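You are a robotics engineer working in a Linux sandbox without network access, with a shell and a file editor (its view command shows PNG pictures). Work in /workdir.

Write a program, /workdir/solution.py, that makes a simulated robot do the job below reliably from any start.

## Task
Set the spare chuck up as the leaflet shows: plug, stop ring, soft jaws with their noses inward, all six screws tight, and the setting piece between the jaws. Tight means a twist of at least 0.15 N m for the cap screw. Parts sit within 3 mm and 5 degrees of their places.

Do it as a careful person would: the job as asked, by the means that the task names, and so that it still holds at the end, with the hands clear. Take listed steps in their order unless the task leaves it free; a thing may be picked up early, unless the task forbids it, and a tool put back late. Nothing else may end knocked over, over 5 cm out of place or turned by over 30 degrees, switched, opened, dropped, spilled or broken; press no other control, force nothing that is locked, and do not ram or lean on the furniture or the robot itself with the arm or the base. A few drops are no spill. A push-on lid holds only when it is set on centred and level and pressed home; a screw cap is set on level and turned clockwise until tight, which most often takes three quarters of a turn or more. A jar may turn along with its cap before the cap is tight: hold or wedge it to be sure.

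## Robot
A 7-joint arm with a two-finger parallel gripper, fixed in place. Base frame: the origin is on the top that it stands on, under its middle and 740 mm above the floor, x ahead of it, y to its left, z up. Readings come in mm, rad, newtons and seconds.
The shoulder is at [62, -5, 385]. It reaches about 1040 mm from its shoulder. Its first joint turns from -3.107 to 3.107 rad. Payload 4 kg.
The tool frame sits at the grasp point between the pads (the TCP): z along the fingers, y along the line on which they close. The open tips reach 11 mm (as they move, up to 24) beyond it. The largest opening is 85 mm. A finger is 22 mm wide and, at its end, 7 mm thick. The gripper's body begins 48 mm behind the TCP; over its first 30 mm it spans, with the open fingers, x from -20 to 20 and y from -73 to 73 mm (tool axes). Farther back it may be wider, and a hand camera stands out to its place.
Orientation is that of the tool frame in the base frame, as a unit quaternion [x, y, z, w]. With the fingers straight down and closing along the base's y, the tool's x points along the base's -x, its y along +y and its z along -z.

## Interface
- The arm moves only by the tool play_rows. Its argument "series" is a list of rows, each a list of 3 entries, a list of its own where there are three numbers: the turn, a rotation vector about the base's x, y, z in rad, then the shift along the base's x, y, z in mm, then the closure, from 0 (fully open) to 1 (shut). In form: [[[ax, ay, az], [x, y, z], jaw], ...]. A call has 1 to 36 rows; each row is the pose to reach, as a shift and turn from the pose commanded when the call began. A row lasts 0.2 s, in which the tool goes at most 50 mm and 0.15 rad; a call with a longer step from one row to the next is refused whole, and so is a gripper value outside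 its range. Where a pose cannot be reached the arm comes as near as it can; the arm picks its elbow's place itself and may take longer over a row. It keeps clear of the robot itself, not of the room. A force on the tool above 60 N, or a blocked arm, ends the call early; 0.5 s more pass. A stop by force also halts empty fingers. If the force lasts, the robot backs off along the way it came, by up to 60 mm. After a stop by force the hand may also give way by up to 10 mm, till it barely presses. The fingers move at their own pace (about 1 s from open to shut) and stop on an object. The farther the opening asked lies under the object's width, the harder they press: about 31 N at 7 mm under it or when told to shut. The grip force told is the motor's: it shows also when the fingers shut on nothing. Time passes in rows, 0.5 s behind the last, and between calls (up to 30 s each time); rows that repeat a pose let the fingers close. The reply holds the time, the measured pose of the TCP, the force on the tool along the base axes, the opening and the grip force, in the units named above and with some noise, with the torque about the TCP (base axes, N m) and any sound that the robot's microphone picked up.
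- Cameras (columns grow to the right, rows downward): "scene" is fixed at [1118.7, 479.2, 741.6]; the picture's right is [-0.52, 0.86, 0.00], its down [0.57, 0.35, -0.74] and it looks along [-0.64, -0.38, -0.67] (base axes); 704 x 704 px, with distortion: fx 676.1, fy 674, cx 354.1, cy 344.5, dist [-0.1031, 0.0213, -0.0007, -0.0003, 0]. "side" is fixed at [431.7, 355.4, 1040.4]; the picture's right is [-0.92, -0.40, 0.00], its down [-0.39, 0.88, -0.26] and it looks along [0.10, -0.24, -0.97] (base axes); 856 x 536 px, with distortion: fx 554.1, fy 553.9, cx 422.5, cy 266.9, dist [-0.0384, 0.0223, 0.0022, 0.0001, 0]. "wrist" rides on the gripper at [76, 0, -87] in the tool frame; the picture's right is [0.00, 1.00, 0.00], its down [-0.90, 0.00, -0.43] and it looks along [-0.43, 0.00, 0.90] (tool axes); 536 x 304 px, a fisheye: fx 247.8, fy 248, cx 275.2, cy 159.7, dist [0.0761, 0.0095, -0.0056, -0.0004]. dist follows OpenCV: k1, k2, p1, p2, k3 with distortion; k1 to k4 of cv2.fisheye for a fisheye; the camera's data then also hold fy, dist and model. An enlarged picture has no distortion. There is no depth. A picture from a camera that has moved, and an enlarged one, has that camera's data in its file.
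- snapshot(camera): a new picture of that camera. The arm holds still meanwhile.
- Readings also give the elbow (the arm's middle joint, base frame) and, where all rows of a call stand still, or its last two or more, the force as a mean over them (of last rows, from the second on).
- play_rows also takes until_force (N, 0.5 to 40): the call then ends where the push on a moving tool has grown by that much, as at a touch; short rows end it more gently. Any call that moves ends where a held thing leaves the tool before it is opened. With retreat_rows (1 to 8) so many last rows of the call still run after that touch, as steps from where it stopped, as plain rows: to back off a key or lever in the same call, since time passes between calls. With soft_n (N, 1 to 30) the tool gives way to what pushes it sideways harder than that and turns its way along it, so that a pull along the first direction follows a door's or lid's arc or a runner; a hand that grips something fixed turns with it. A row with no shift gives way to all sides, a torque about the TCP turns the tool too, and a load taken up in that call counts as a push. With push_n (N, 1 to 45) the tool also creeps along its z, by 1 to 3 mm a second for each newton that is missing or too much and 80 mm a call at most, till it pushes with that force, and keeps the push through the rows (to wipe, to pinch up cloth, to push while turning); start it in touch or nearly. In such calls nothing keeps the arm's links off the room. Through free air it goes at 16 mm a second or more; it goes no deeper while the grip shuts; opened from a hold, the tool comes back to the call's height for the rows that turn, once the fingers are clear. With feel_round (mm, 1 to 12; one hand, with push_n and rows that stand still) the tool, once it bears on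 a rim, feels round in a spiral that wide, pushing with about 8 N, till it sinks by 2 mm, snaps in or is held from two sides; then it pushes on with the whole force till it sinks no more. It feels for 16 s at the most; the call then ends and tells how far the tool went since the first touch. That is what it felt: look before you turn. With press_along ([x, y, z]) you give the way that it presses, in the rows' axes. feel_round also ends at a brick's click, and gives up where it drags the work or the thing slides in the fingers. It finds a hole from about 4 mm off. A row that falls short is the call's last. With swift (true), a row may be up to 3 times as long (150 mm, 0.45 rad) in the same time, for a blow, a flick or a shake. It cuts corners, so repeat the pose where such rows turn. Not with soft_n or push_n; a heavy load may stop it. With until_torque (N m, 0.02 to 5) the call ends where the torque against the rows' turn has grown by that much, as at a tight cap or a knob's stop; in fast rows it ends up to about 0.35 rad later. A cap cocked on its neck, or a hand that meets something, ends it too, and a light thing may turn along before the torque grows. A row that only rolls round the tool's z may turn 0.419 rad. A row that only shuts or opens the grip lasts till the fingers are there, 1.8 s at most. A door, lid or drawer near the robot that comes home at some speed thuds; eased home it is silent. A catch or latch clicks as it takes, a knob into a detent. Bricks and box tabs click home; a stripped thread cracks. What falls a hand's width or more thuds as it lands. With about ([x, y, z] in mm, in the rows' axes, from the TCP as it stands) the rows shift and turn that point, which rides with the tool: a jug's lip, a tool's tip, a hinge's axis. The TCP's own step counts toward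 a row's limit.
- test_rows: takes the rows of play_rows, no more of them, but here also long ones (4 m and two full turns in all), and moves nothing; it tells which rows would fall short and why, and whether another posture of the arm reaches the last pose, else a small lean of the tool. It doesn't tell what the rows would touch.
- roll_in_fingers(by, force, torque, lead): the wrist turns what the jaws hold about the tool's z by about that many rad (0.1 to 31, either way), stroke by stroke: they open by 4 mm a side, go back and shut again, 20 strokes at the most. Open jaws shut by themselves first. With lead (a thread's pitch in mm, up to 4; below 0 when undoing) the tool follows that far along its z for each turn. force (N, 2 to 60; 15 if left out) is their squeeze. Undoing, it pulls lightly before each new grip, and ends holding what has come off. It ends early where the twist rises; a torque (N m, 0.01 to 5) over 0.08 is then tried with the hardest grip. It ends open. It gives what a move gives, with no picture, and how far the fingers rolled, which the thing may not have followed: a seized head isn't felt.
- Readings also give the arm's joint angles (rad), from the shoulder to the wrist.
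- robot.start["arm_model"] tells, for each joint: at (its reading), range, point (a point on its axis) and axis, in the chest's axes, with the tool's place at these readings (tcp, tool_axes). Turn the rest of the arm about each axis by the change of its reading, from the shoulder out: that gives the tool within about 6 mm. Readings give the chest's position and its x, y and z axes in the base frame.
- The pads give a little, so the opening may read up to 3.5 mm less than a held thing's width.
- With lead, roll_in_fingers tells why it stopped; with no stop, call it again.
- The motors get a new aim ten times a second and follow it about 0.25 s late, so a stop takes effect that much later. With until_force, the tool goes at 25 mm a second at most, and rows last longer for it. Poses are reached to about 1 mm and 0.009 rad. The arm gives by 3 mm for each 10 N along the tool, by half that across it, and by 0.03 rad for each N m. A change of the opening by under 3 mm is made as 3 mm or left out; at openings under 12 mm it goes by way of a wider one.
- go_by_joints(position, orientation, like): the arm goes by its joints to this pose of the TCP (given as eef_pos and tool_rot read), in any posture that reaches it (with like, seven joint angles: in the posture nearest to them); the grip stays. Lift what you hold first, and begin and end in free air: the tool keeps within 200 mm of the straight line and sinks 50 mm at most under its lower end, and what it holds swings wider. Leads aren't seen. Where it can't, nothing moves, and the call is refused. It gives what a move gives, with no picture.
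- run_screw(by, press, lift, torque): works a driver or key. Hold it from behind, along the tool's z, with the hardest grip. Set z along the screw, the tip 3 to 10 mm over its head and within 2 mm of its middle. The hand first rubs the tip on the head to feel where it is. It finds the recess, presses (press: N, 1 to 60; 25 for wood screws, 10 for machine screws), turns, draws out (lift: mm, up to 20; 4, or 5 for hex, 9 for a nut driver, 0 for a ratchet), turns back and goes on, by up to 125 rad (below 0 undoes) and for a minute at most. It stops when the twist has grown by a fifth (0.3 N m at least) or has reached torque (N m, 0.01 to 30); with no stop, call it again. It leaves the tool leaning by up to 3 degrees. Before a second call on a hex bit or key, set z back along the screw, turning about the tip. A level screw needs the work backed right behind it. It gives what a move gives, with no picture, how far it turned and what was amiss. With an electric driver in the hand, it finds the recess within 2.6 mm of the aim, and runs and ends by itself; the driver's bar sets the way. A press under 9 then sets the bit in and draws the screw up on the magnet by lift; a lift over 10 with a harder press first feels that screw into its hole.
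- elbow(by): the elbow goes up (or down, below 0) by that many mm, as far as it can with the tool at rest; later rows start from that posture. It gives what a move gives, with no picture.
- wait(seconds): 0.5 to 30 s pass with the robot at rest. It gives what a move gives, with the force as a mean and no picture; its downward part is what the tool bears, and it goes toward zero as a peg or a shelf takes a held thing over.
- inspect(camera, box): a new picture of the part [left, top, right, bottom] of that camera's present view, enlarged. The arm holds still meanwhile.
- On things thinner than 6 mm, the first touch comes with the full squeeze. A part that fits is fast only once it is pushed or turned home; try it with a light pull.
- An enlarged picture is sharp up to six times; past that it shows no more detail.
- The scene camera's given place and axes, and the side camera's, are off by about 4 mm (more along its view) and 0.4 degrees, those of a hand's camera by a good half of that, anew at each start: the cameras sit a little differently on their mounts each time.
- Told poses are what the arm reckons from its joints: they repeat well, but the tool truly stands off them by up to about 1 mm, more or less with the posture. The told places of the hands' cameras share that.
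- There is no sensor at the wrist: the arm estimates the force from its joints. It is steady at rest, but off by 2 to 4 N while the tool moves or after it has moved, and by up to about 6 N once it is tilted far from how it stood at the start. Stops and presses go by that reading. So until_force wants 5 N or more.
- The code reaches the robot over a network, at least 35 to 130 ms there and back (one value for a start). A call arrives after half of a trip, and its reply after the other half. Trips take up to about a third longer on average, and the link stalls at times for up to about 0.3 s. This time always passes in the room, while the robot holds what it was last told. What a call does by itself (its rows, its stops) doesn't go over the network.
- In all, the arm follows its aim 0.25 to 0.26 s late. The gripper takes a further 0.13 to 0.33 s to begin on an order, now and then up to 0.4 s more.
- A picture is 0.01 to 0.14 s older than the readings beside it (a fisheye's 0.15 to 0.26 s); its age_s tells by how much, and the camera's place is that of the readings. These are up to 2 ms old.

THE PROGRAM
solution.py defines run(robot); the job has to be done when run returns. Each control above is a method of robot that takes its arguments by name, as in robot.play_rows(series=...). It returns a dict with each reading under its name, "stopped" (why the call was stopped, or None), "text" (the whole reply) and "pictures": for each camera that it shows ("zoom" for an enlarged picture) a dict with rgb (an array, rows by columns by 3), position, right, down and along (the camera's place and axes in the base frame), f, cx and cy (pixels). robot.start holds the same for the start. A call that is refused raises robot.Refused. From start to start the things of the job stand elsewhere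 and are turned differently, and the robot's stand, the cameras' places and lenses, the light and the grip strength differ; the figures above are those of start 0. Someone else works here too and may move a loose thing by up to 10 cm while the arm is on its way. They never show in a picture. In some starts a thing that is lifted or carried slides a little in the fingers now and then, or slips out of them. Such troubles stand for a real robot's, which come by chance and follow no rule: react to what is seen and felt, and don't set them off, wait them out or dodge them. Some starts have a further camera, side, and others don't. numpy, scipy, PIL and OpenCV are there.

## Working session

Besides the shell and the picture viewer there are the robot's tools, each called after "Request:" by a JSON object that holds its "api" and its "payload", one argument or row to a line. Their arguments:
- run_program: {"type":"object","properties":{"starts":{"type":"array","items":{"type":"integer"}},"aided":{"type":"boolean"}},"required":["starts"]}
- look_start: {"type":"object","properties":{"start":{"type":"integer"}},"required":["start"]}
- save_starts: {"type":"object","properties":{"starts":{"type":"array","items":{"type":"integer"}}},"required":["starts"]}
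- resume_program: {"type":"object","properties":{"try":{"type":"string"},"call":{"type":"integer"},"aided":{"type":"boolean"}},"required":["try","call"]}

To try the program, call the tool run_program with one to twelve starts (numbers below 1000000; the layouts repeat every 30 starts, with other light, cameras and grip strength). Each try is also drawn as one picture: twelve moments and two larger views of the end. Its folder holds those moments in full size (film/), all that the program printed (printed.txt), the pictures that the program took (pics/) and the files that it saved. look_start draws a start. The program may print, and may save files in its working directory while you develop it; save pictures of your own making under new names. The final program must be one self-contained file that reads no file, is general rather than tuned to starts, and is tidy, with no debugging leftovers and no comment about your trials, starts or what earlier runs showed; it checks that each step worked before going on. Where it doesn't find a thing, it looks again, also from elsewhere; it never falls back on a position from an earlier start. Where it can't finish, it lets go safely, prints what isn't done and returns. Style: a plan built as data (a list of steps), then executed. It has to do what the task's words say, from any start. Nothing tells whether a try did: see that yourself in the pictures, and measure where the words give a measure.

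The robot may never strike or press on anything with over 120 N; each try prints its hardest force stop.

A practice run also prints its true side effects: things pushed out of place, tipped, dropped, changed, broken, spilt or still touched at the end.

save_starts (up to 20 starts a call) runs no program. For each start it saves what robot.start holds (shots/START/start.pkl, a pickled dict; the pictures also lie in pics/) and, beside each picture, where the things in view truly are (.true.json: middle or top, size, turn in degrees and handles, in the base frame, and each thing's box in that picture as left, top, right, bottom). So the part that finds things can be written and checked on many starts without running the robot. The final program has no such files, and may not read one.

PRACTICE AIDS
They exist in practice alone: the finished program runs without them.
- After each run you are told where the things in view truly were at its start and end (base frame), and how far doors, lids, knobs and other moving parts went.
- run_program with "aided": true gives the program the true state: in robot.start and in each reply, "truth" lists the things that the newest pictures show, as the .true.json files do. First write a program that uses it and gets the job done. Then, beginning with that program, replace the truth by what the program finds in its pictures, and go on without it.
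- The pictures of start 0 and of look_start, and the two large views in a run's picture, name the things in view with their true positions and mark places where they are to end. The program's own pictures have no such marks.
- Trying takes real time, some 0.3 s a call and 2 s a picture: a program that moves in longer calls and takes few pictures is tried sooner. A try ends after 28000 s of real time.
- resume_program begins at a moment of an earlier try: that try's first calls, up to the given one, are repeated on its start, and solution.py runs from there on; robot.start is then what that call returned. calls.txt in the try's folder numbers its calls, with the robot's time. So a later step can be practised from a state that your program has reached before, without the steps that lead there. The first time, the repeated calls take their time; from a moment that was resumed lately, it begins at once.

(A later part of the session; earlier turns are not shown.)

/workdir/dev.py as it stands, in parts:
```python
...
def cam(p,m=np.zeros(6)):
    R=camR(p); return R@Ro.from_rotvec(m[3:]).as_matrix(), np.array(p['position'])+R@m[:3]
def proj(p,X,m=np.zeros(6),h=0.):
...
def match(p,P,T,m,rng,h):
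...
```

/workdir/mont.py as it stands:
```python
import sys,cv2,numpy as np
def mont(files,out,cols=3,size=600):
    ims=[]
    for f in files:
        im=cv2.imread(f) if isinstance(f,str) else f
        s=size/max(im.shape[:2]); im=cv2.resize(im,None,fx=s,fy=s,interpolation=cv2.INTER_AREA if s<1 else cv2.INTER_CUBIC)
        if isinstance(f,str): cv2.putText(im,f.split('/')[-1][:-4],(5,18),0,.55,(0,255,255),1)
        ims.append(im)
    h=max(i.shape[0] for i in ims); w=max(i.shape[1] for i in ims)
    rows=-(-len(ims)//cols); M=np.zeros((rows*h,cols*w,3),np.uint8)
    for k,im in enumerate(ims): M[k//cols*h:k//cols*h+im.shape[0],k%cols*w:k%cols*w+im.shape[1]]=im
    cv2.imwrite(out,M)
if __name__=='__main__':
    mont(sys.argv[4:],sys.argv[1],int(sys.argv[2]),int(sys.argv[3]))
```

View /workdir/tmp/a.png

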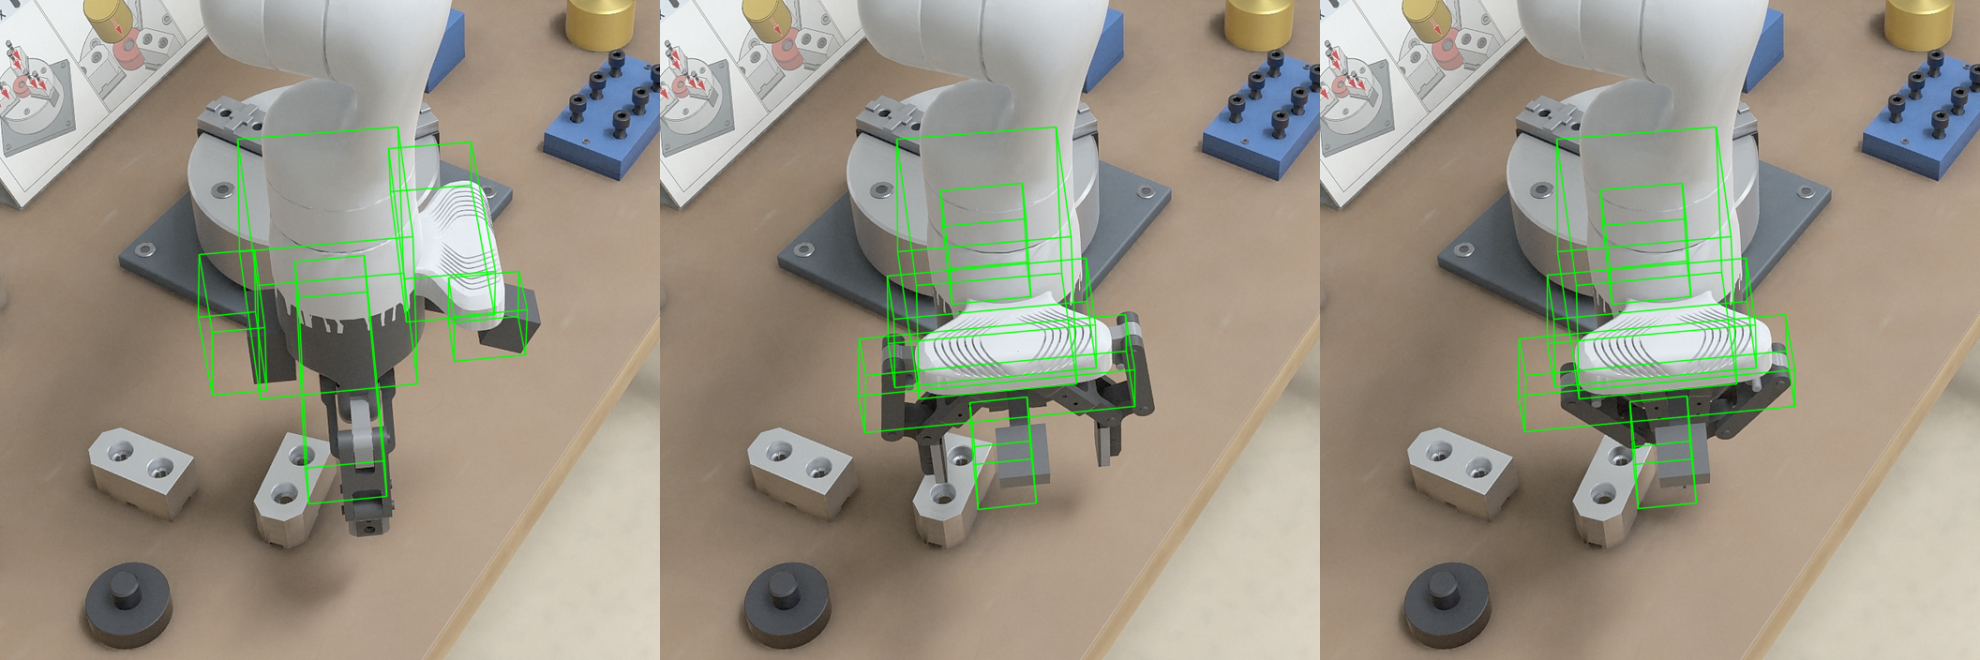

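View /workdir/tmp/b.png

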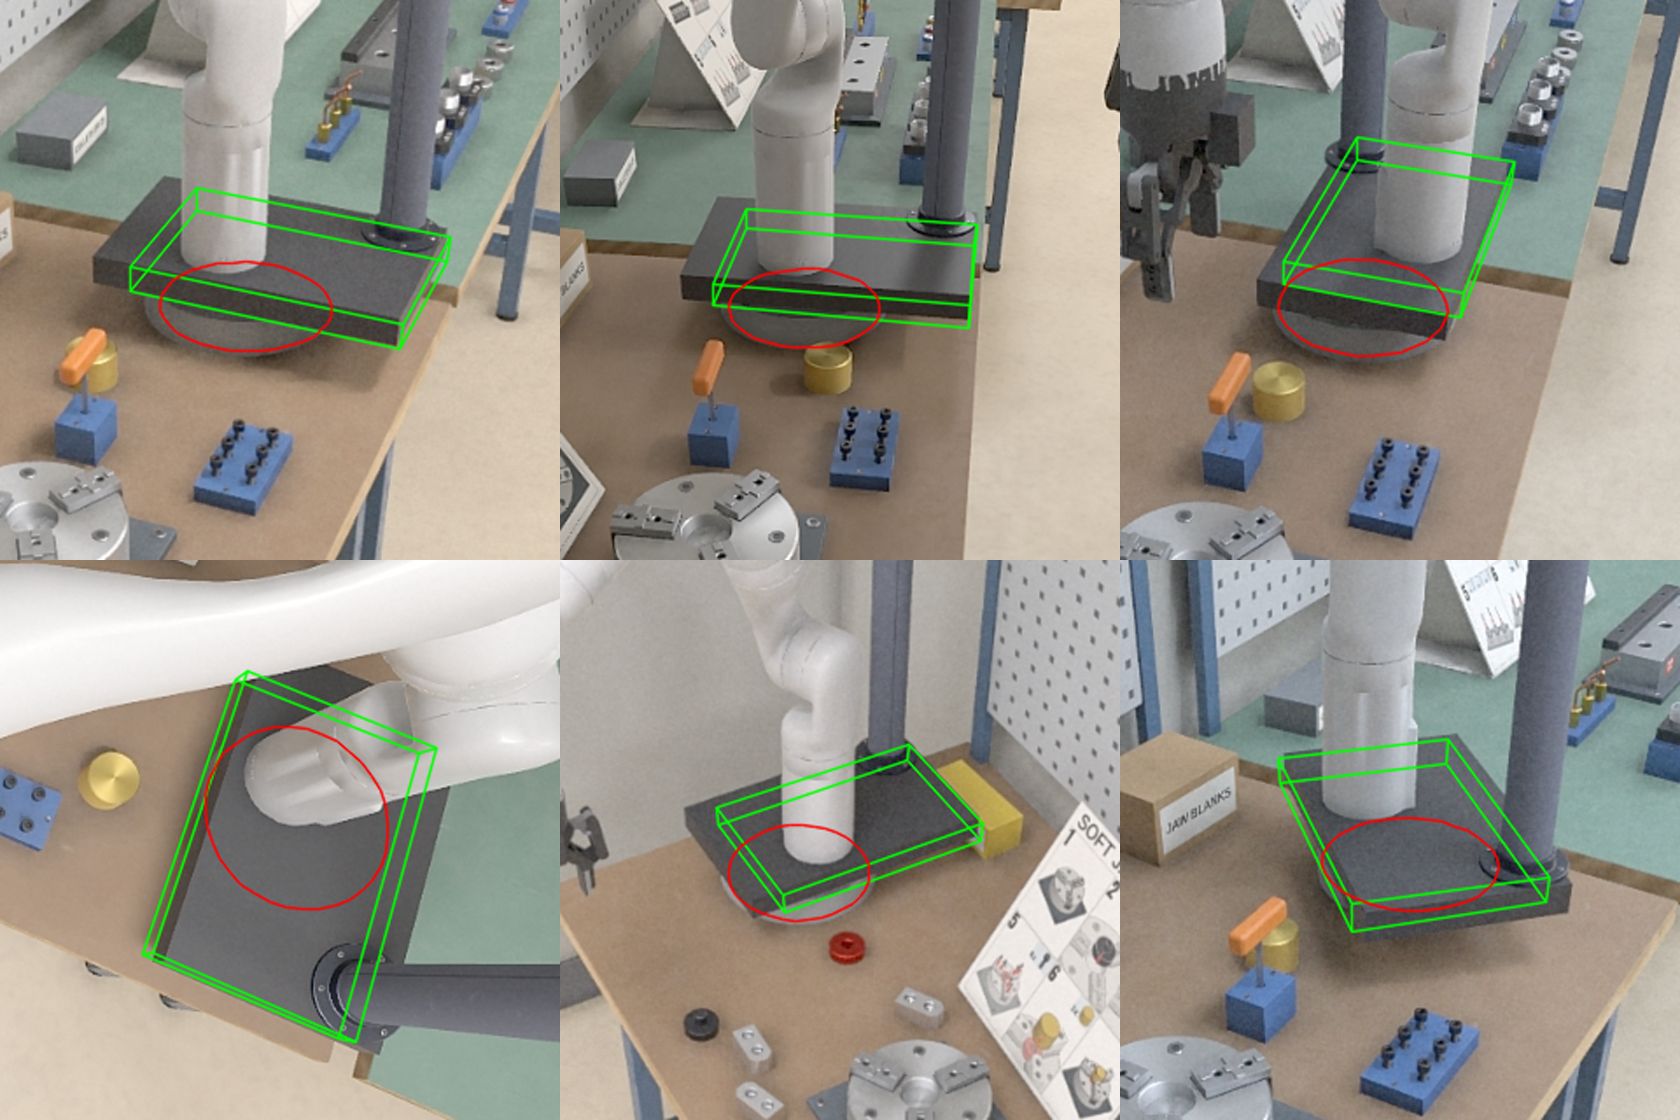

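```bash
cd /workdir
mkdir -p src; cat > src/a_geometry.py <<'E'
"""Sets up the spare chuck: plug, stop ring, soft jaws, six tight screws and the setting piece.

Lengths are in mm and angles in rad. A pose is a 4 x 4 matrix, in the base frame unless it says otherwise.
"""
import itertools
from collections import namedtuple

import cv2
import numpy as np
from scipy.optimize import least_squares
from scipy.spatial import ConvexHull
from scipy.spatial.transform import Rotation

X, Y, Z = np.eye(3)
DEG = np.pi / 180


class Trouble(Exception):
    """A step did not work."""


# ---------------------------------------------------------------- geometry

def rot(vector):
    return Rotation.from_rotvec(vector).as_matrix()


def rotvec(matrix):
    return Rotation.from_matrix(matrix).as_rotvec()


def pose(place=(0, 0, 0), axes=np.eye(3)):
    result = np.eye(4)
    result[:3, :3], result[:3, 3] = axes, place
    return result


def level(x, y, z, yaw=0.0):
    return pose((x, y, z), rot(yaw * Z))


def inverse(frame):
    return pose(-frame[:3, :3].T @ frame[:3, 3], frame[:3, :3].T)


def carry(frame, points):
    return np.asarray(points, float) @ frame[:3, :3].T + frame[:3, 3]


def shifted(frame, shift):
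    return pose(frame[:3, 3] + shift, frame[:3, :3])


def turned(frame, vector, pivot):
    """The frame turned by a rotation vector about a point."""
    turn = rot(vector)
    return pose(pivot + turn @ (frame[:3, 3] - pivot), turn @ frame[:3, :3])


def unit(vector):
    return vector / np.maximum(np.linalg.norm(vector, axis=-1, keepdims=True), 1e-12)


def wrap(angle):
    return (angle + np.pi) % (2 * np.pi) - np.pi


def heading(vector):
    return np.arctan2(vector[1], vector[0])


def towards(angle):
    return np.array([np.cos(angle), np.sin(angle), 0.0])


def swing(start, end):
    """The shortest rotation vector that takes one direction to another."""
    axis = np.cross(start, end)
    return unit(axis) * np.arctan2(np.linalg.norm(axis), np.dot(start, end))


def angle_between(a, b):
    return np.arctan2(np.linalg.norm(np.cross(a, b)), np.dot(a, b))


def apart(a, b):
    """The level distance between two poses."""
    return np.linalg.norm(a[:2, 3] - b[:2, 3])


def box(low, high):
    return np.array(list(itertools.product(*zip(low, high))), float)


def prism(outline, *heights):
    return np.array([(x, y, z) for x, y in outline for z in heights], float)


def lathe(*profile, sides=40):
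    """The corners of a turned body with this profile of (radius, height)."""
    return np.array([r * towards(2 * np.pi * k / sides) + z * Z for r, z in profile for k in range(sides)])


def circle(centre, radius, count=24):
    """Points and tangents round a level circle."""
    spokes = np.array([towards(2 * np.pi * k / count) for k in range(count)])
    return np.asarray(centre, float) + radius * spokes, np.cross(Z, spokes)


def line(start, end, spacing=2.0):
    """Points and tangents along a straight edge."""
    start, end = np.asarray(start, float), np.asarray(end, float)
    count = max(1, int(np.linalg.norm(end - start) / spacing))
    shares = (np.arange(count)[:, None] + 0.5) / count
    return start + shares * (end - start), np.tile(unit(end - start), (count, 1))


class Solid:
    """A convex body, the hull of its corners."""

    def __init__(self, corners):
        self.corners = np.asarray(corners, float)
        self.hull = ConvexHull(self.corners)
        self.planes = np.unique(self.hull.equations.round(4), axis=0)

    def clearance(self, points):
        """A lower bound for each point's distance from the body, below zero inside it."""
        return (points @ self.planes[:, :3].T + self.planes[:, 3]).max(axis=-1)

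    def hides(self, points, eye):
        """Which of the points lie behind the body, as seen from the eye."""
        heights = points @ self.planes[:, :3].T + self.planes[:, 3] + 0.15
        slopes = (eye - points) @ self.planes[:, :3].T
        crossing = -heights / np.where(np.abs(slopes) < 1e-9, 1e-9, slopes)
        enters = np.where(slopes < 0, crossing, 0).max(axis=1)
        leaves = np.where(slopes >= 0, crossing, 1).min(axis=1)
        return np.maximum(enters, 0) < leaves

    def edges(self, spacing):
        """Points along the edges, their tangents and the normals of the two faces that meet there."""
        hull, found = self.hull, []
        for face, neighbours in enumerate(hull.neighbors):
            for corner, other in enumerate(neighbours):
                normals = hull.equations[[face, other], :3]
                if face < other and normals[0] @ normals[1] < 0.9999:
                    points, tangents = line(*hull.points[np.delete(hull.simplices[face], corner)], spacing)
                    found.append(np.hstack([points, tangents, np.tile(normals.ravel(), (len(points), 1))]))
        return np.vstack(found)


class Shape:
    """What a thing looks like: convex bodies, and marks such as the rims of holes on faces that look up or down."""

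    def __init__(self, bodies, marks=(), under=(), spacing=2.0, creases=True, outlined=None):
        self.solids = [Solid(body) for body in bodies]
        rows = [solid.edges(spacing) for solid in self.solids[:outlined]]
        plain = sum(len(row) for row in rows)
        for normal, group in ((Z, marks), (-Z, under)):
            rows += [np.hstack([p, t, np.tile(normal, (len(p), 2))]) for p, t in group]
        self.points, self.tangents, self.first, self.second = np.hsplit(np.vstack(rows), 4)
        self.drawn = creases & ((self.first * self.second).sum(axis=1) < 0.8)
        self.drawn[plain:] = True
        self.corners = np.vstack([solid.corners for solid in self.solids])
        self.middle = (self.corners.min(axis=0) + self.corners.max(axis=0)) / 2
        self.radius = np.linalg.norm(self.corners - self.middle, axis=1).max()

    def visible(self, place, eye, screens=()):
        """The edge points and tangents that show from the eye; screens are (solid, pose) in the way."""
        own_eye = carry(inverse(place), eye)
        sight = own_eye - self.points
        first, second = (self.first * sight).sum(axis=1) > 0, (self.second * sight).sum(axis=1) > 0
        shown = (first != second) | (self.drawn & first)
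        points, tangents = self.points[shown], self.tangents[shown]
        for solid, frame in [(solid, place) for solid in self.solids] + list(screens):
            into = inverse(frame)
            free = ~solid.hides(carry(into @ place, points), carry(into, eye))
            points, tangents = points[free], tangents[free]
        return points, tangents

E
cat > src/c_vision.py <<'E'

# ---------------------------------------------------------------- pictures

def camera_pose(picture):
    axes = np.array([picture["right"], picture["down"], picture["along"]]).T
    return pose(picture["position"], rot(rotvec(axes)))


def raw_pixels(picture, points):
    """Where points, given in the camera's frame, lie in its own distorted picture."""
    matrix = np.array([[picture["f"], 0, picture["cx"]], [0, picture.get("fy", picture["f"]), picture["cy"]], [0, 0, 1]])
    project = cv2.fisheye.projectPoints if picture.get("model") == "fisheye" else cv2.projectPoints
    distortion = np.array(picture.get("dist", np.zeros(4)), float)
    return project(np.reshape(points, (-1, 1, 3)), np.zeros(3), np.zeros(3), matrix, distortion)[0].reshape(-1, 2)


def sample(image, pixels):
    flat = np.ascontiguousarray(pixels, np.float32).reshape(-1, pixels.shape[-2], 2)
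    values = cv2.remap(image, flat, None, cv2.INTER_LINEAR, borderMode=cv2.BORDER_REPLICATE)
    return values.reshape(pixels.shape[:-1] + image.shape[2:])


class View:
    """A picture without distortion, with the pose of its camera."""

    def __init__(self, picture, correction=np.eye(4)):
        self.told = camera_pose(picture)
        self.pose = self.told @ correction
        self.focal = np.array([picture["f"], picture.get("fy", picture["f"])])
        self.centre = np.array([picture["cx"], picture["cy"]]) - 0.5
        self.rgb = np.ascontiguousarray(picture["rgb"])
        if "dist" in picture:
            matrix = np.vstack([np.c_[np.diag(self.focal), self.centre], Z])
            self.rgb = cv2.undistort(self.rgb, matrix, np.array(picture["dist"], float))
        self.size = np.array(self.rgb.shape[1::-1])
        self.tones = cv2.GaussianBlur(16 * np.sqrt(self.rgb.astype(np.float32)), (0, 0), 0.9)

    @property
    def eye(self):
        return self.pose[:3, 3]

    def project(self, points):
        local = (points - self.eye) @ self.pose[:3, :3]
        return local[..., :2] / np.maximum(local[..., 2:], 1.0) * self.focal + self.centre

    def on_plane(self, pixel, height):
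        ray = self.pose[:3, :3] @ np.append((pixel - self.centre) / self.focal, 1)
        return self.eye + ray * (height - self.eye[2]) / min(ray[2], -1e-3)

    def shows(self, pixels, margin=2):
        return ((pixels > margin) & (pixels < self.size - 1 - margin)).all(axis=-1)

    def scale(self, point):
        """Pixels to the mm at that point."""
        return self.focal[0] / max((point - self.eye) @ self.pose[:3, 2], 1.0)

    def normals(self, points, tangents):
        along = unit(self.project(points + 0.1 * tangents) - self.project(points))
        return along[..., ::-1] * (-1, 1)

    def edge_field(self, blur):
        """For each pixel a tensor that gives the strength, up to about 1, of an edge in any direction."""
        smooth = cv2.GaussianBlur(self.tones, (0, 0), max(0.5 * blur, 0.3))
        gx, gy = (cv2.Sobel(smooth, cv2.CV_32F, *order, scale=max(blur, 2.0) / 16) for order in ((1, 0), (0, 1)))
        tensor = np.dstack([(gx * gx).sum(axis=2), (gx * gy).sum(axis=2), (gy * gy).sum(axis=2)])
        return tensor / (tensor[..., :1] + tensor[..., 2:] + 12.0 ** 2)

    def nearest_edges(self, points, tangents, reach):
        """Searches across each model edge; gives the pixel found, the normal, and whether an edge is there."""
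        pixels, normals = self.project(points), self.normals(points, tangents)
        count = max(4, int(2 * reach * self.scale(points.mean(axis=0))))
        steps = 0.5 * np.arange(-count - 2, count + 3)
        across = pixels[:, None] + steps[:, None] * normals[:, None]
        along = (normals[:, ::-1] * (1, -1))[:, None]
        profile = sum(sample(self.tones, across + side * along) for side in (-1.5, 0, 1.5)) / 3
        slope = np.linalg.norm(profile[:, 2:] - profile[:, :-2], axis=2)
        before, peak, after, steps = slope[:, :-2], slope[:, 1:-1], slope[:, 2:], steps[2:-2]
        worth = np.where((peak >= before) & (peak > after), np.sqrt(peak), 0) * (1 - 0.6 * (steps / steps[-1]) ** 2)
        best = np.arange(len(points)), worth.argmax(axis=1)
        bend = np.minimum(before[best] - 2 * peak[best] + after[best], -1e-6)
        offset = steps[best[1]] + np.clip(0.25 * (before[best] - after[best]) / bend, -0.5, 0.5)
        found = (worth[best] > 0) & (peak[best] > 2.5) & self.shows(pixels)
        return pixels + offset[:, None] * normals, normals, found


Fit = namedtuple("Fit", "pose quality")
ON_A_TOP = np.array([20, 20, 0.5, 0.002, 0.002, 0.5])


def best_guesses(view, shape, guesses, shifts, blur, screens=(), keep=3):
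    """Tries each guessed pose at each shift and gives those whose edges fall best on the picture's."""
    field = view.edge_field(blur * view.scale(carry(guesses[0], shape.middle)))
    ranked = []
    for guess in guesses:
        points, tangents = shape.visible(guess, view.eye, screens)
        if len(points) < 8:
            continue
        stride = 1 + len(points) // 160
        points, tangents = carry(guess, points[::stride]), tangents[::stride] @ guess[:3, :3].T
        u, v = view.normals(points, tangents).T
        pixels = view.project(points + shifts[:, None])
        tensor = sample(field, pixels)
        across = tensor[..., 0] * u * u + 2 * tensor[..., 1] * u * v + tensor[..., 2] * v * v
        scores = ((1.5 * across - 0.5 * (tensor[..., 0] + tensor[..., 2])) * view.shows(pixels)).mean(axis=1)
        ranked.append((scores.max(), shifted(guess, shifts[scores.argmax()])))
    return [guess for _, guess in sorted(ranked, key=lambda entry: -entry[0])[:keep]]


def grid(first, second, reach, step):
    """Shifts that cover a disc in the plane of two directions."""
    steps = step * np.arange(-int(reach / step), int(reach / step) + 1)
    return np.array([a * first + b * second for a in steps for b in steps if np.hypot(a, b) <= reach + 1e-6])


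def refine(views, shape, guess, freedom=ON_A_TOP, axes=np.eye(3), screens=(), reaches=(2.0, 1.2, 0.7, 0.5)):
    """Fits the shape's edges to the pictures. Freedom: how far it may shift along and turn about the axes."""
    pivot = carry(guess, shape.middle)
    grain = max(1.0, 3.0 / max(view.scale(pivot) for view in views))
    change, quality = np.zeros(6), 0.0

    def moved(by):
        return shifted(turned(guess, axes @ by[3:], pivot), axes @ by[:3])

    for reach in reaches:
        place, matches, expected = moved(change), [], 0
        for view in views:
            points, tangents = shape.visible(place, view.eye, screens)
            if len(points):
                pixels, normals, found = view.nearest_edges(carry(place, points), tangents @ place[:3, :3].T, reach * grain)
                matches.append((view, points[found], pixels[found], normals[found] / view.scale(pivot)))
                expected += len(points)
        if sum(len(match[1]) for match in matches) < 10:
            return Fit(place, 0.0)

        def misses(by):
            frame = moved(by)
            return np.concatenate([((view.project(carry(frame, points)) - pixels) * normals).sum(axis=1)
                                   for view, points, pixels, normals in matches])

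        soft = 0.25 * reach * grain

        def residuals(by):
            miss = misses(by)
            return np.append(np.sign(miss) * soft * np.sqrt(np.log1p((miss / soft) ** 2)), 0.4 * by / freedom)

        change = least_squares(residuals, change, x_scale=[1, 1, 1, 0.03, 0.03, 0.03], max_nfev=8).x
        quality = (np.abs(misses(change)) < 0.25 * grain).sum() / expected
    return Fit(moved(change), quality)

E
cat > t1.py <<'E'
exec(open('src/a_geometry.py').read()); exec(open('src/c_vision.py').read())
import pickle,time
from mont import mont
np.set_printoptions(precision=2,suppress=True,linewidth=160)
L=pickle.load(open('runs/004_start0/log.pkl','rb'))
M=pose([-0.166,0.426,2.51],rot(np.radians([0.017,0.105,0.07])))
G=lambda t:[View(l['pic'],M) for l in L if l['tag']==t]
def draw(v,sh,T,screens=(),k=1.3):
    im=cv2.resize((255*(v.rgb[:,:,::-1]/255.)**.7).astype(np.uint8),None,fx=k,fy=k,interpolation=cv2.INTER_CUBIC)
    for u in (v.project(carry(T,sh.visible(T,v.eye,screens)[0]))+.5)*k-.5: im[int(np.clip(round(u[1]),0,im.shape[0]-1)),int(np.clip(round(u[0]),0,im.shape[1]-1))]=(0,255,0); cv2.circle(im,tuple(int(x) for x in np.round(u)),1,(0,255,0),-1)
    return im
E
cat > t2.py <<'E'
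exec(open('t1.py').read())
ims=[]
def go(tag,sh,T,free=ON_A_TOP):
    V=G(tag);t=time.time()
    g=best_guesses(V[0],sh,[T],grid(X,Y,6,1),1.)[0]
    f=refine(V,sh,g,free);print(tag,f.pose[:3,3],round(f.quality,2),round(time.time()-t,2)); ims.append(draw(V[0],sh,f.pose))
go('plug',Shape([lathe((22.5,0),(23,.5),(23,14.5),(22.5,15)),lathe((8,15),(8,29),(7,30),sides=24)]),level(823,75,0))
go('ring',Shape([lathe((24,0),(25,1),(25,15),(24,16))],[circle((0,0,15),8.3)]),level(865,-51,0))
go('piece',Shape([lathe((26,0),(27.5,1.5),(27.5,38.5),(26,40))]),level(207,50,0))
rb=lambda l,h,c:np.vstack([box(np.array(l)+c*(1-e),np.array(h)-c*(1-e)) for e in np.eye(3)])
go('key',Shape([rb((-38,-9,98),(38,9,116),2.5),lathe((3.46,0),(3.46,98),sides=6),box((-28,-22,-6),(28,22,34))],creases=False),level(320,-50,6))
sc=[b+[x,y,6] for x in(-32,0,32) for y in (-18,18) for b in (lathe((6.5,25),(6.5,32.3),(5.8,33),sides=20),)]
go('screws',Shape([box((-57,-32,0),(57,32,20))]+sc),level(305,115,0))
ims.append(draw(G('key')[1],Shape([rb((-38,-9,98),(38,9,116),2.5),lathe((3.46,0),(3.46,98),sides=6),box((-28,-22,-6),(28,22,34))],creases=False),level(320,-50,6)))
mont(ims,'tmp/a.png',3,660)
E
python3 t2.py
```

```text
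plug [824.07  74.81   0.17] 0.86 0.05
ring [865.35 -51.35   0.06] 0.84 0.05
piece [209.    50.64   1.07] 0.78 0.04
key [320.85 -50.29   5.24] 0.51 0.05
screws [305.96 115.25   0.55] 0.53 0.07
```

View /workdir/tmp/a.png

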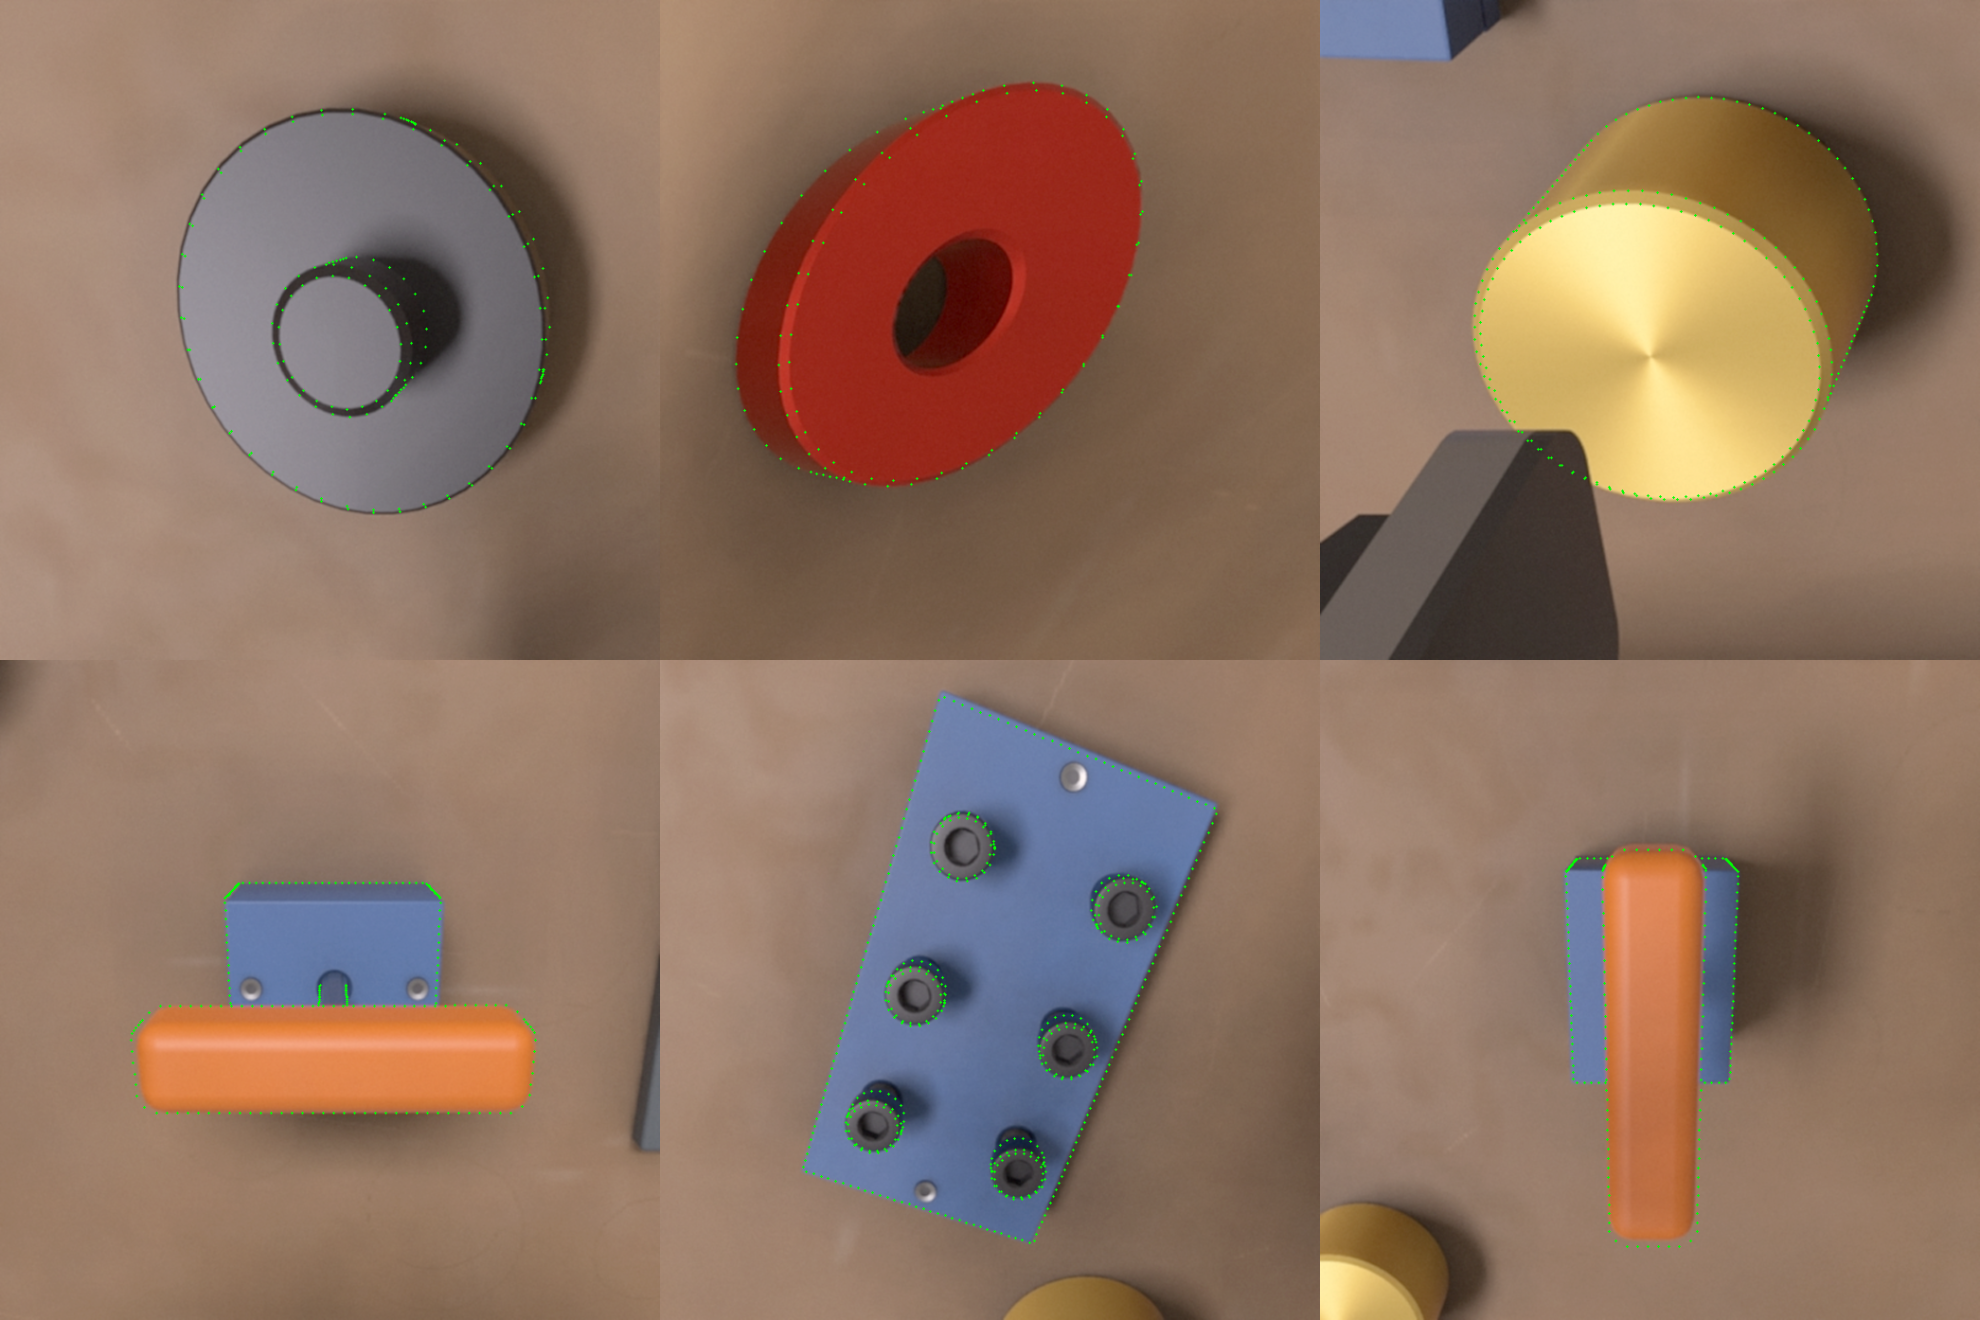

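```bash
cd /workdir; cat > m5.py <<'E'
exec(open('t1.py').read())
V=G('chuck')
for a,h in itertools.product((98,100,102,105),(10,12,14)):
    sh=Shape([box((-a,-a,0),(a,a,h)),lathe((85,h),(85,69),(83,71))],outlined=1)
    f=refine(V[:5],sh,level(520.9,-10,0),np.array([1,1,.01,.001,.001,.02])); print(a,h,f.pose[:3,3],round(f.quality,2))
V=G('screws')
for a,b,h in itertools.product((57,58),(32,33),(18,20,22)):
    f=refine(V,Shape([box((-a,-b,0),(a,b,h))]),level(306,115.2,.3),np.array([1,1,.01,.001,.001,.02])); print(a,b,h,f.pose[:3,3],round(f.quality,2))
# do the fingers sit at the same pixels in every start?
for s in (0,1,2,3,4,5):
    d=pickle.load(open(f'shots/{s}/start.pkl','rb'));w=d['pictures']['wrist']
    T=pose(d['eef_pos'],Rotation.from_quat(d['tool_rot']).as_matrix()); m=inverse(T)@camera_pose(w)
    g=cv2.cvtColor(w['rgb'],cv2.COLOR_RGB2GRAY)[180:260,345:410]; print(s,m[:3,3],rotvec(m[:3,:3]).round(4)*100,np.argmax((g<.6*np.median(g[:10])).any(1)),w['f'],w['cx'],w['cy'])
E
python3 m5.py
```

```text
98 10 [518.83  -8.88   0.  ] 0.37
98 12 [519.88 -10.03   0.  ] 0.31
98 14 [520.07 -10.14   0.  ] 0.34
100 10 [520.89  -9.81   0.  ] 0.55
100 12 [521.25 -10.42  -0.  ] 0.4
100 14 [521.86 -10.88  -0.  ] 0.34
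102 10 [522.81 -11.88   0.  ] 0.35
102 12 [523.3   -8.94  -0.  ] 0.26
102 14 [523.85  -8.79  -0.  ] 0.19
105 10 [519.86  -8.96  -0.  ] 0.04
105 12 [520.33  -8.46  -0.  ] 0.04
105 14 [520.01  -7.96  -0.  ] 0.04
57 32 18 [307.09 115.07   0.3 ] 0.49
57 32 20 [306.61 115.34   0.3 ] 0.45
57 32 22 [306.02 115.16   0.3 ] 0.52
57 33 18 [307.09 115.62   0.3 ] 0.35
57 33 20 [306.6  114.14   0.3 ] 0.47
57 33 22 [306.02 114.17   0.3 ] 0.54
58 32 18 [306.06 115.07   0.3 ] 0.51
58 32 20 [306.03 115.33   0.3 ] 0.48
58 32 22 [305.87 115.15   0.3 ] 0.48
58 33 18 [306.06 115.63   0.3 ] 0.33
58 33 20 [306.02 114.09   0.3 ] 0.48
58 33 22 [305.87 114.16   0.3 ] 0.49
0 [ 74.5    0.45 -87.9 ] [-34.77 -34.75 154.23] 16 247.8 275.2 159.7
1 [ 76.2   0.8 -87.7] [-34.78 -34.79 154.36] 0 247.8 275.2 159.7
2 [ 75.43   0.95 -87.45] [-34.78 -34.97 154.31] 0 247.8 275.2 159.7
3 [ 74.88  -0.15 -87.65] [-35.08 -34.91 154.16] 0 247.8 275.2 159.7
4 [ 75.3  -0.8 -87.6] [-34.88 -35.13 154.13] 8 247.8 275.2 159.7
5 [ 76.2    0.95 -87.8 ] [-34.84 -34.87 154.21] 12 247.8 275.2 159.7
```

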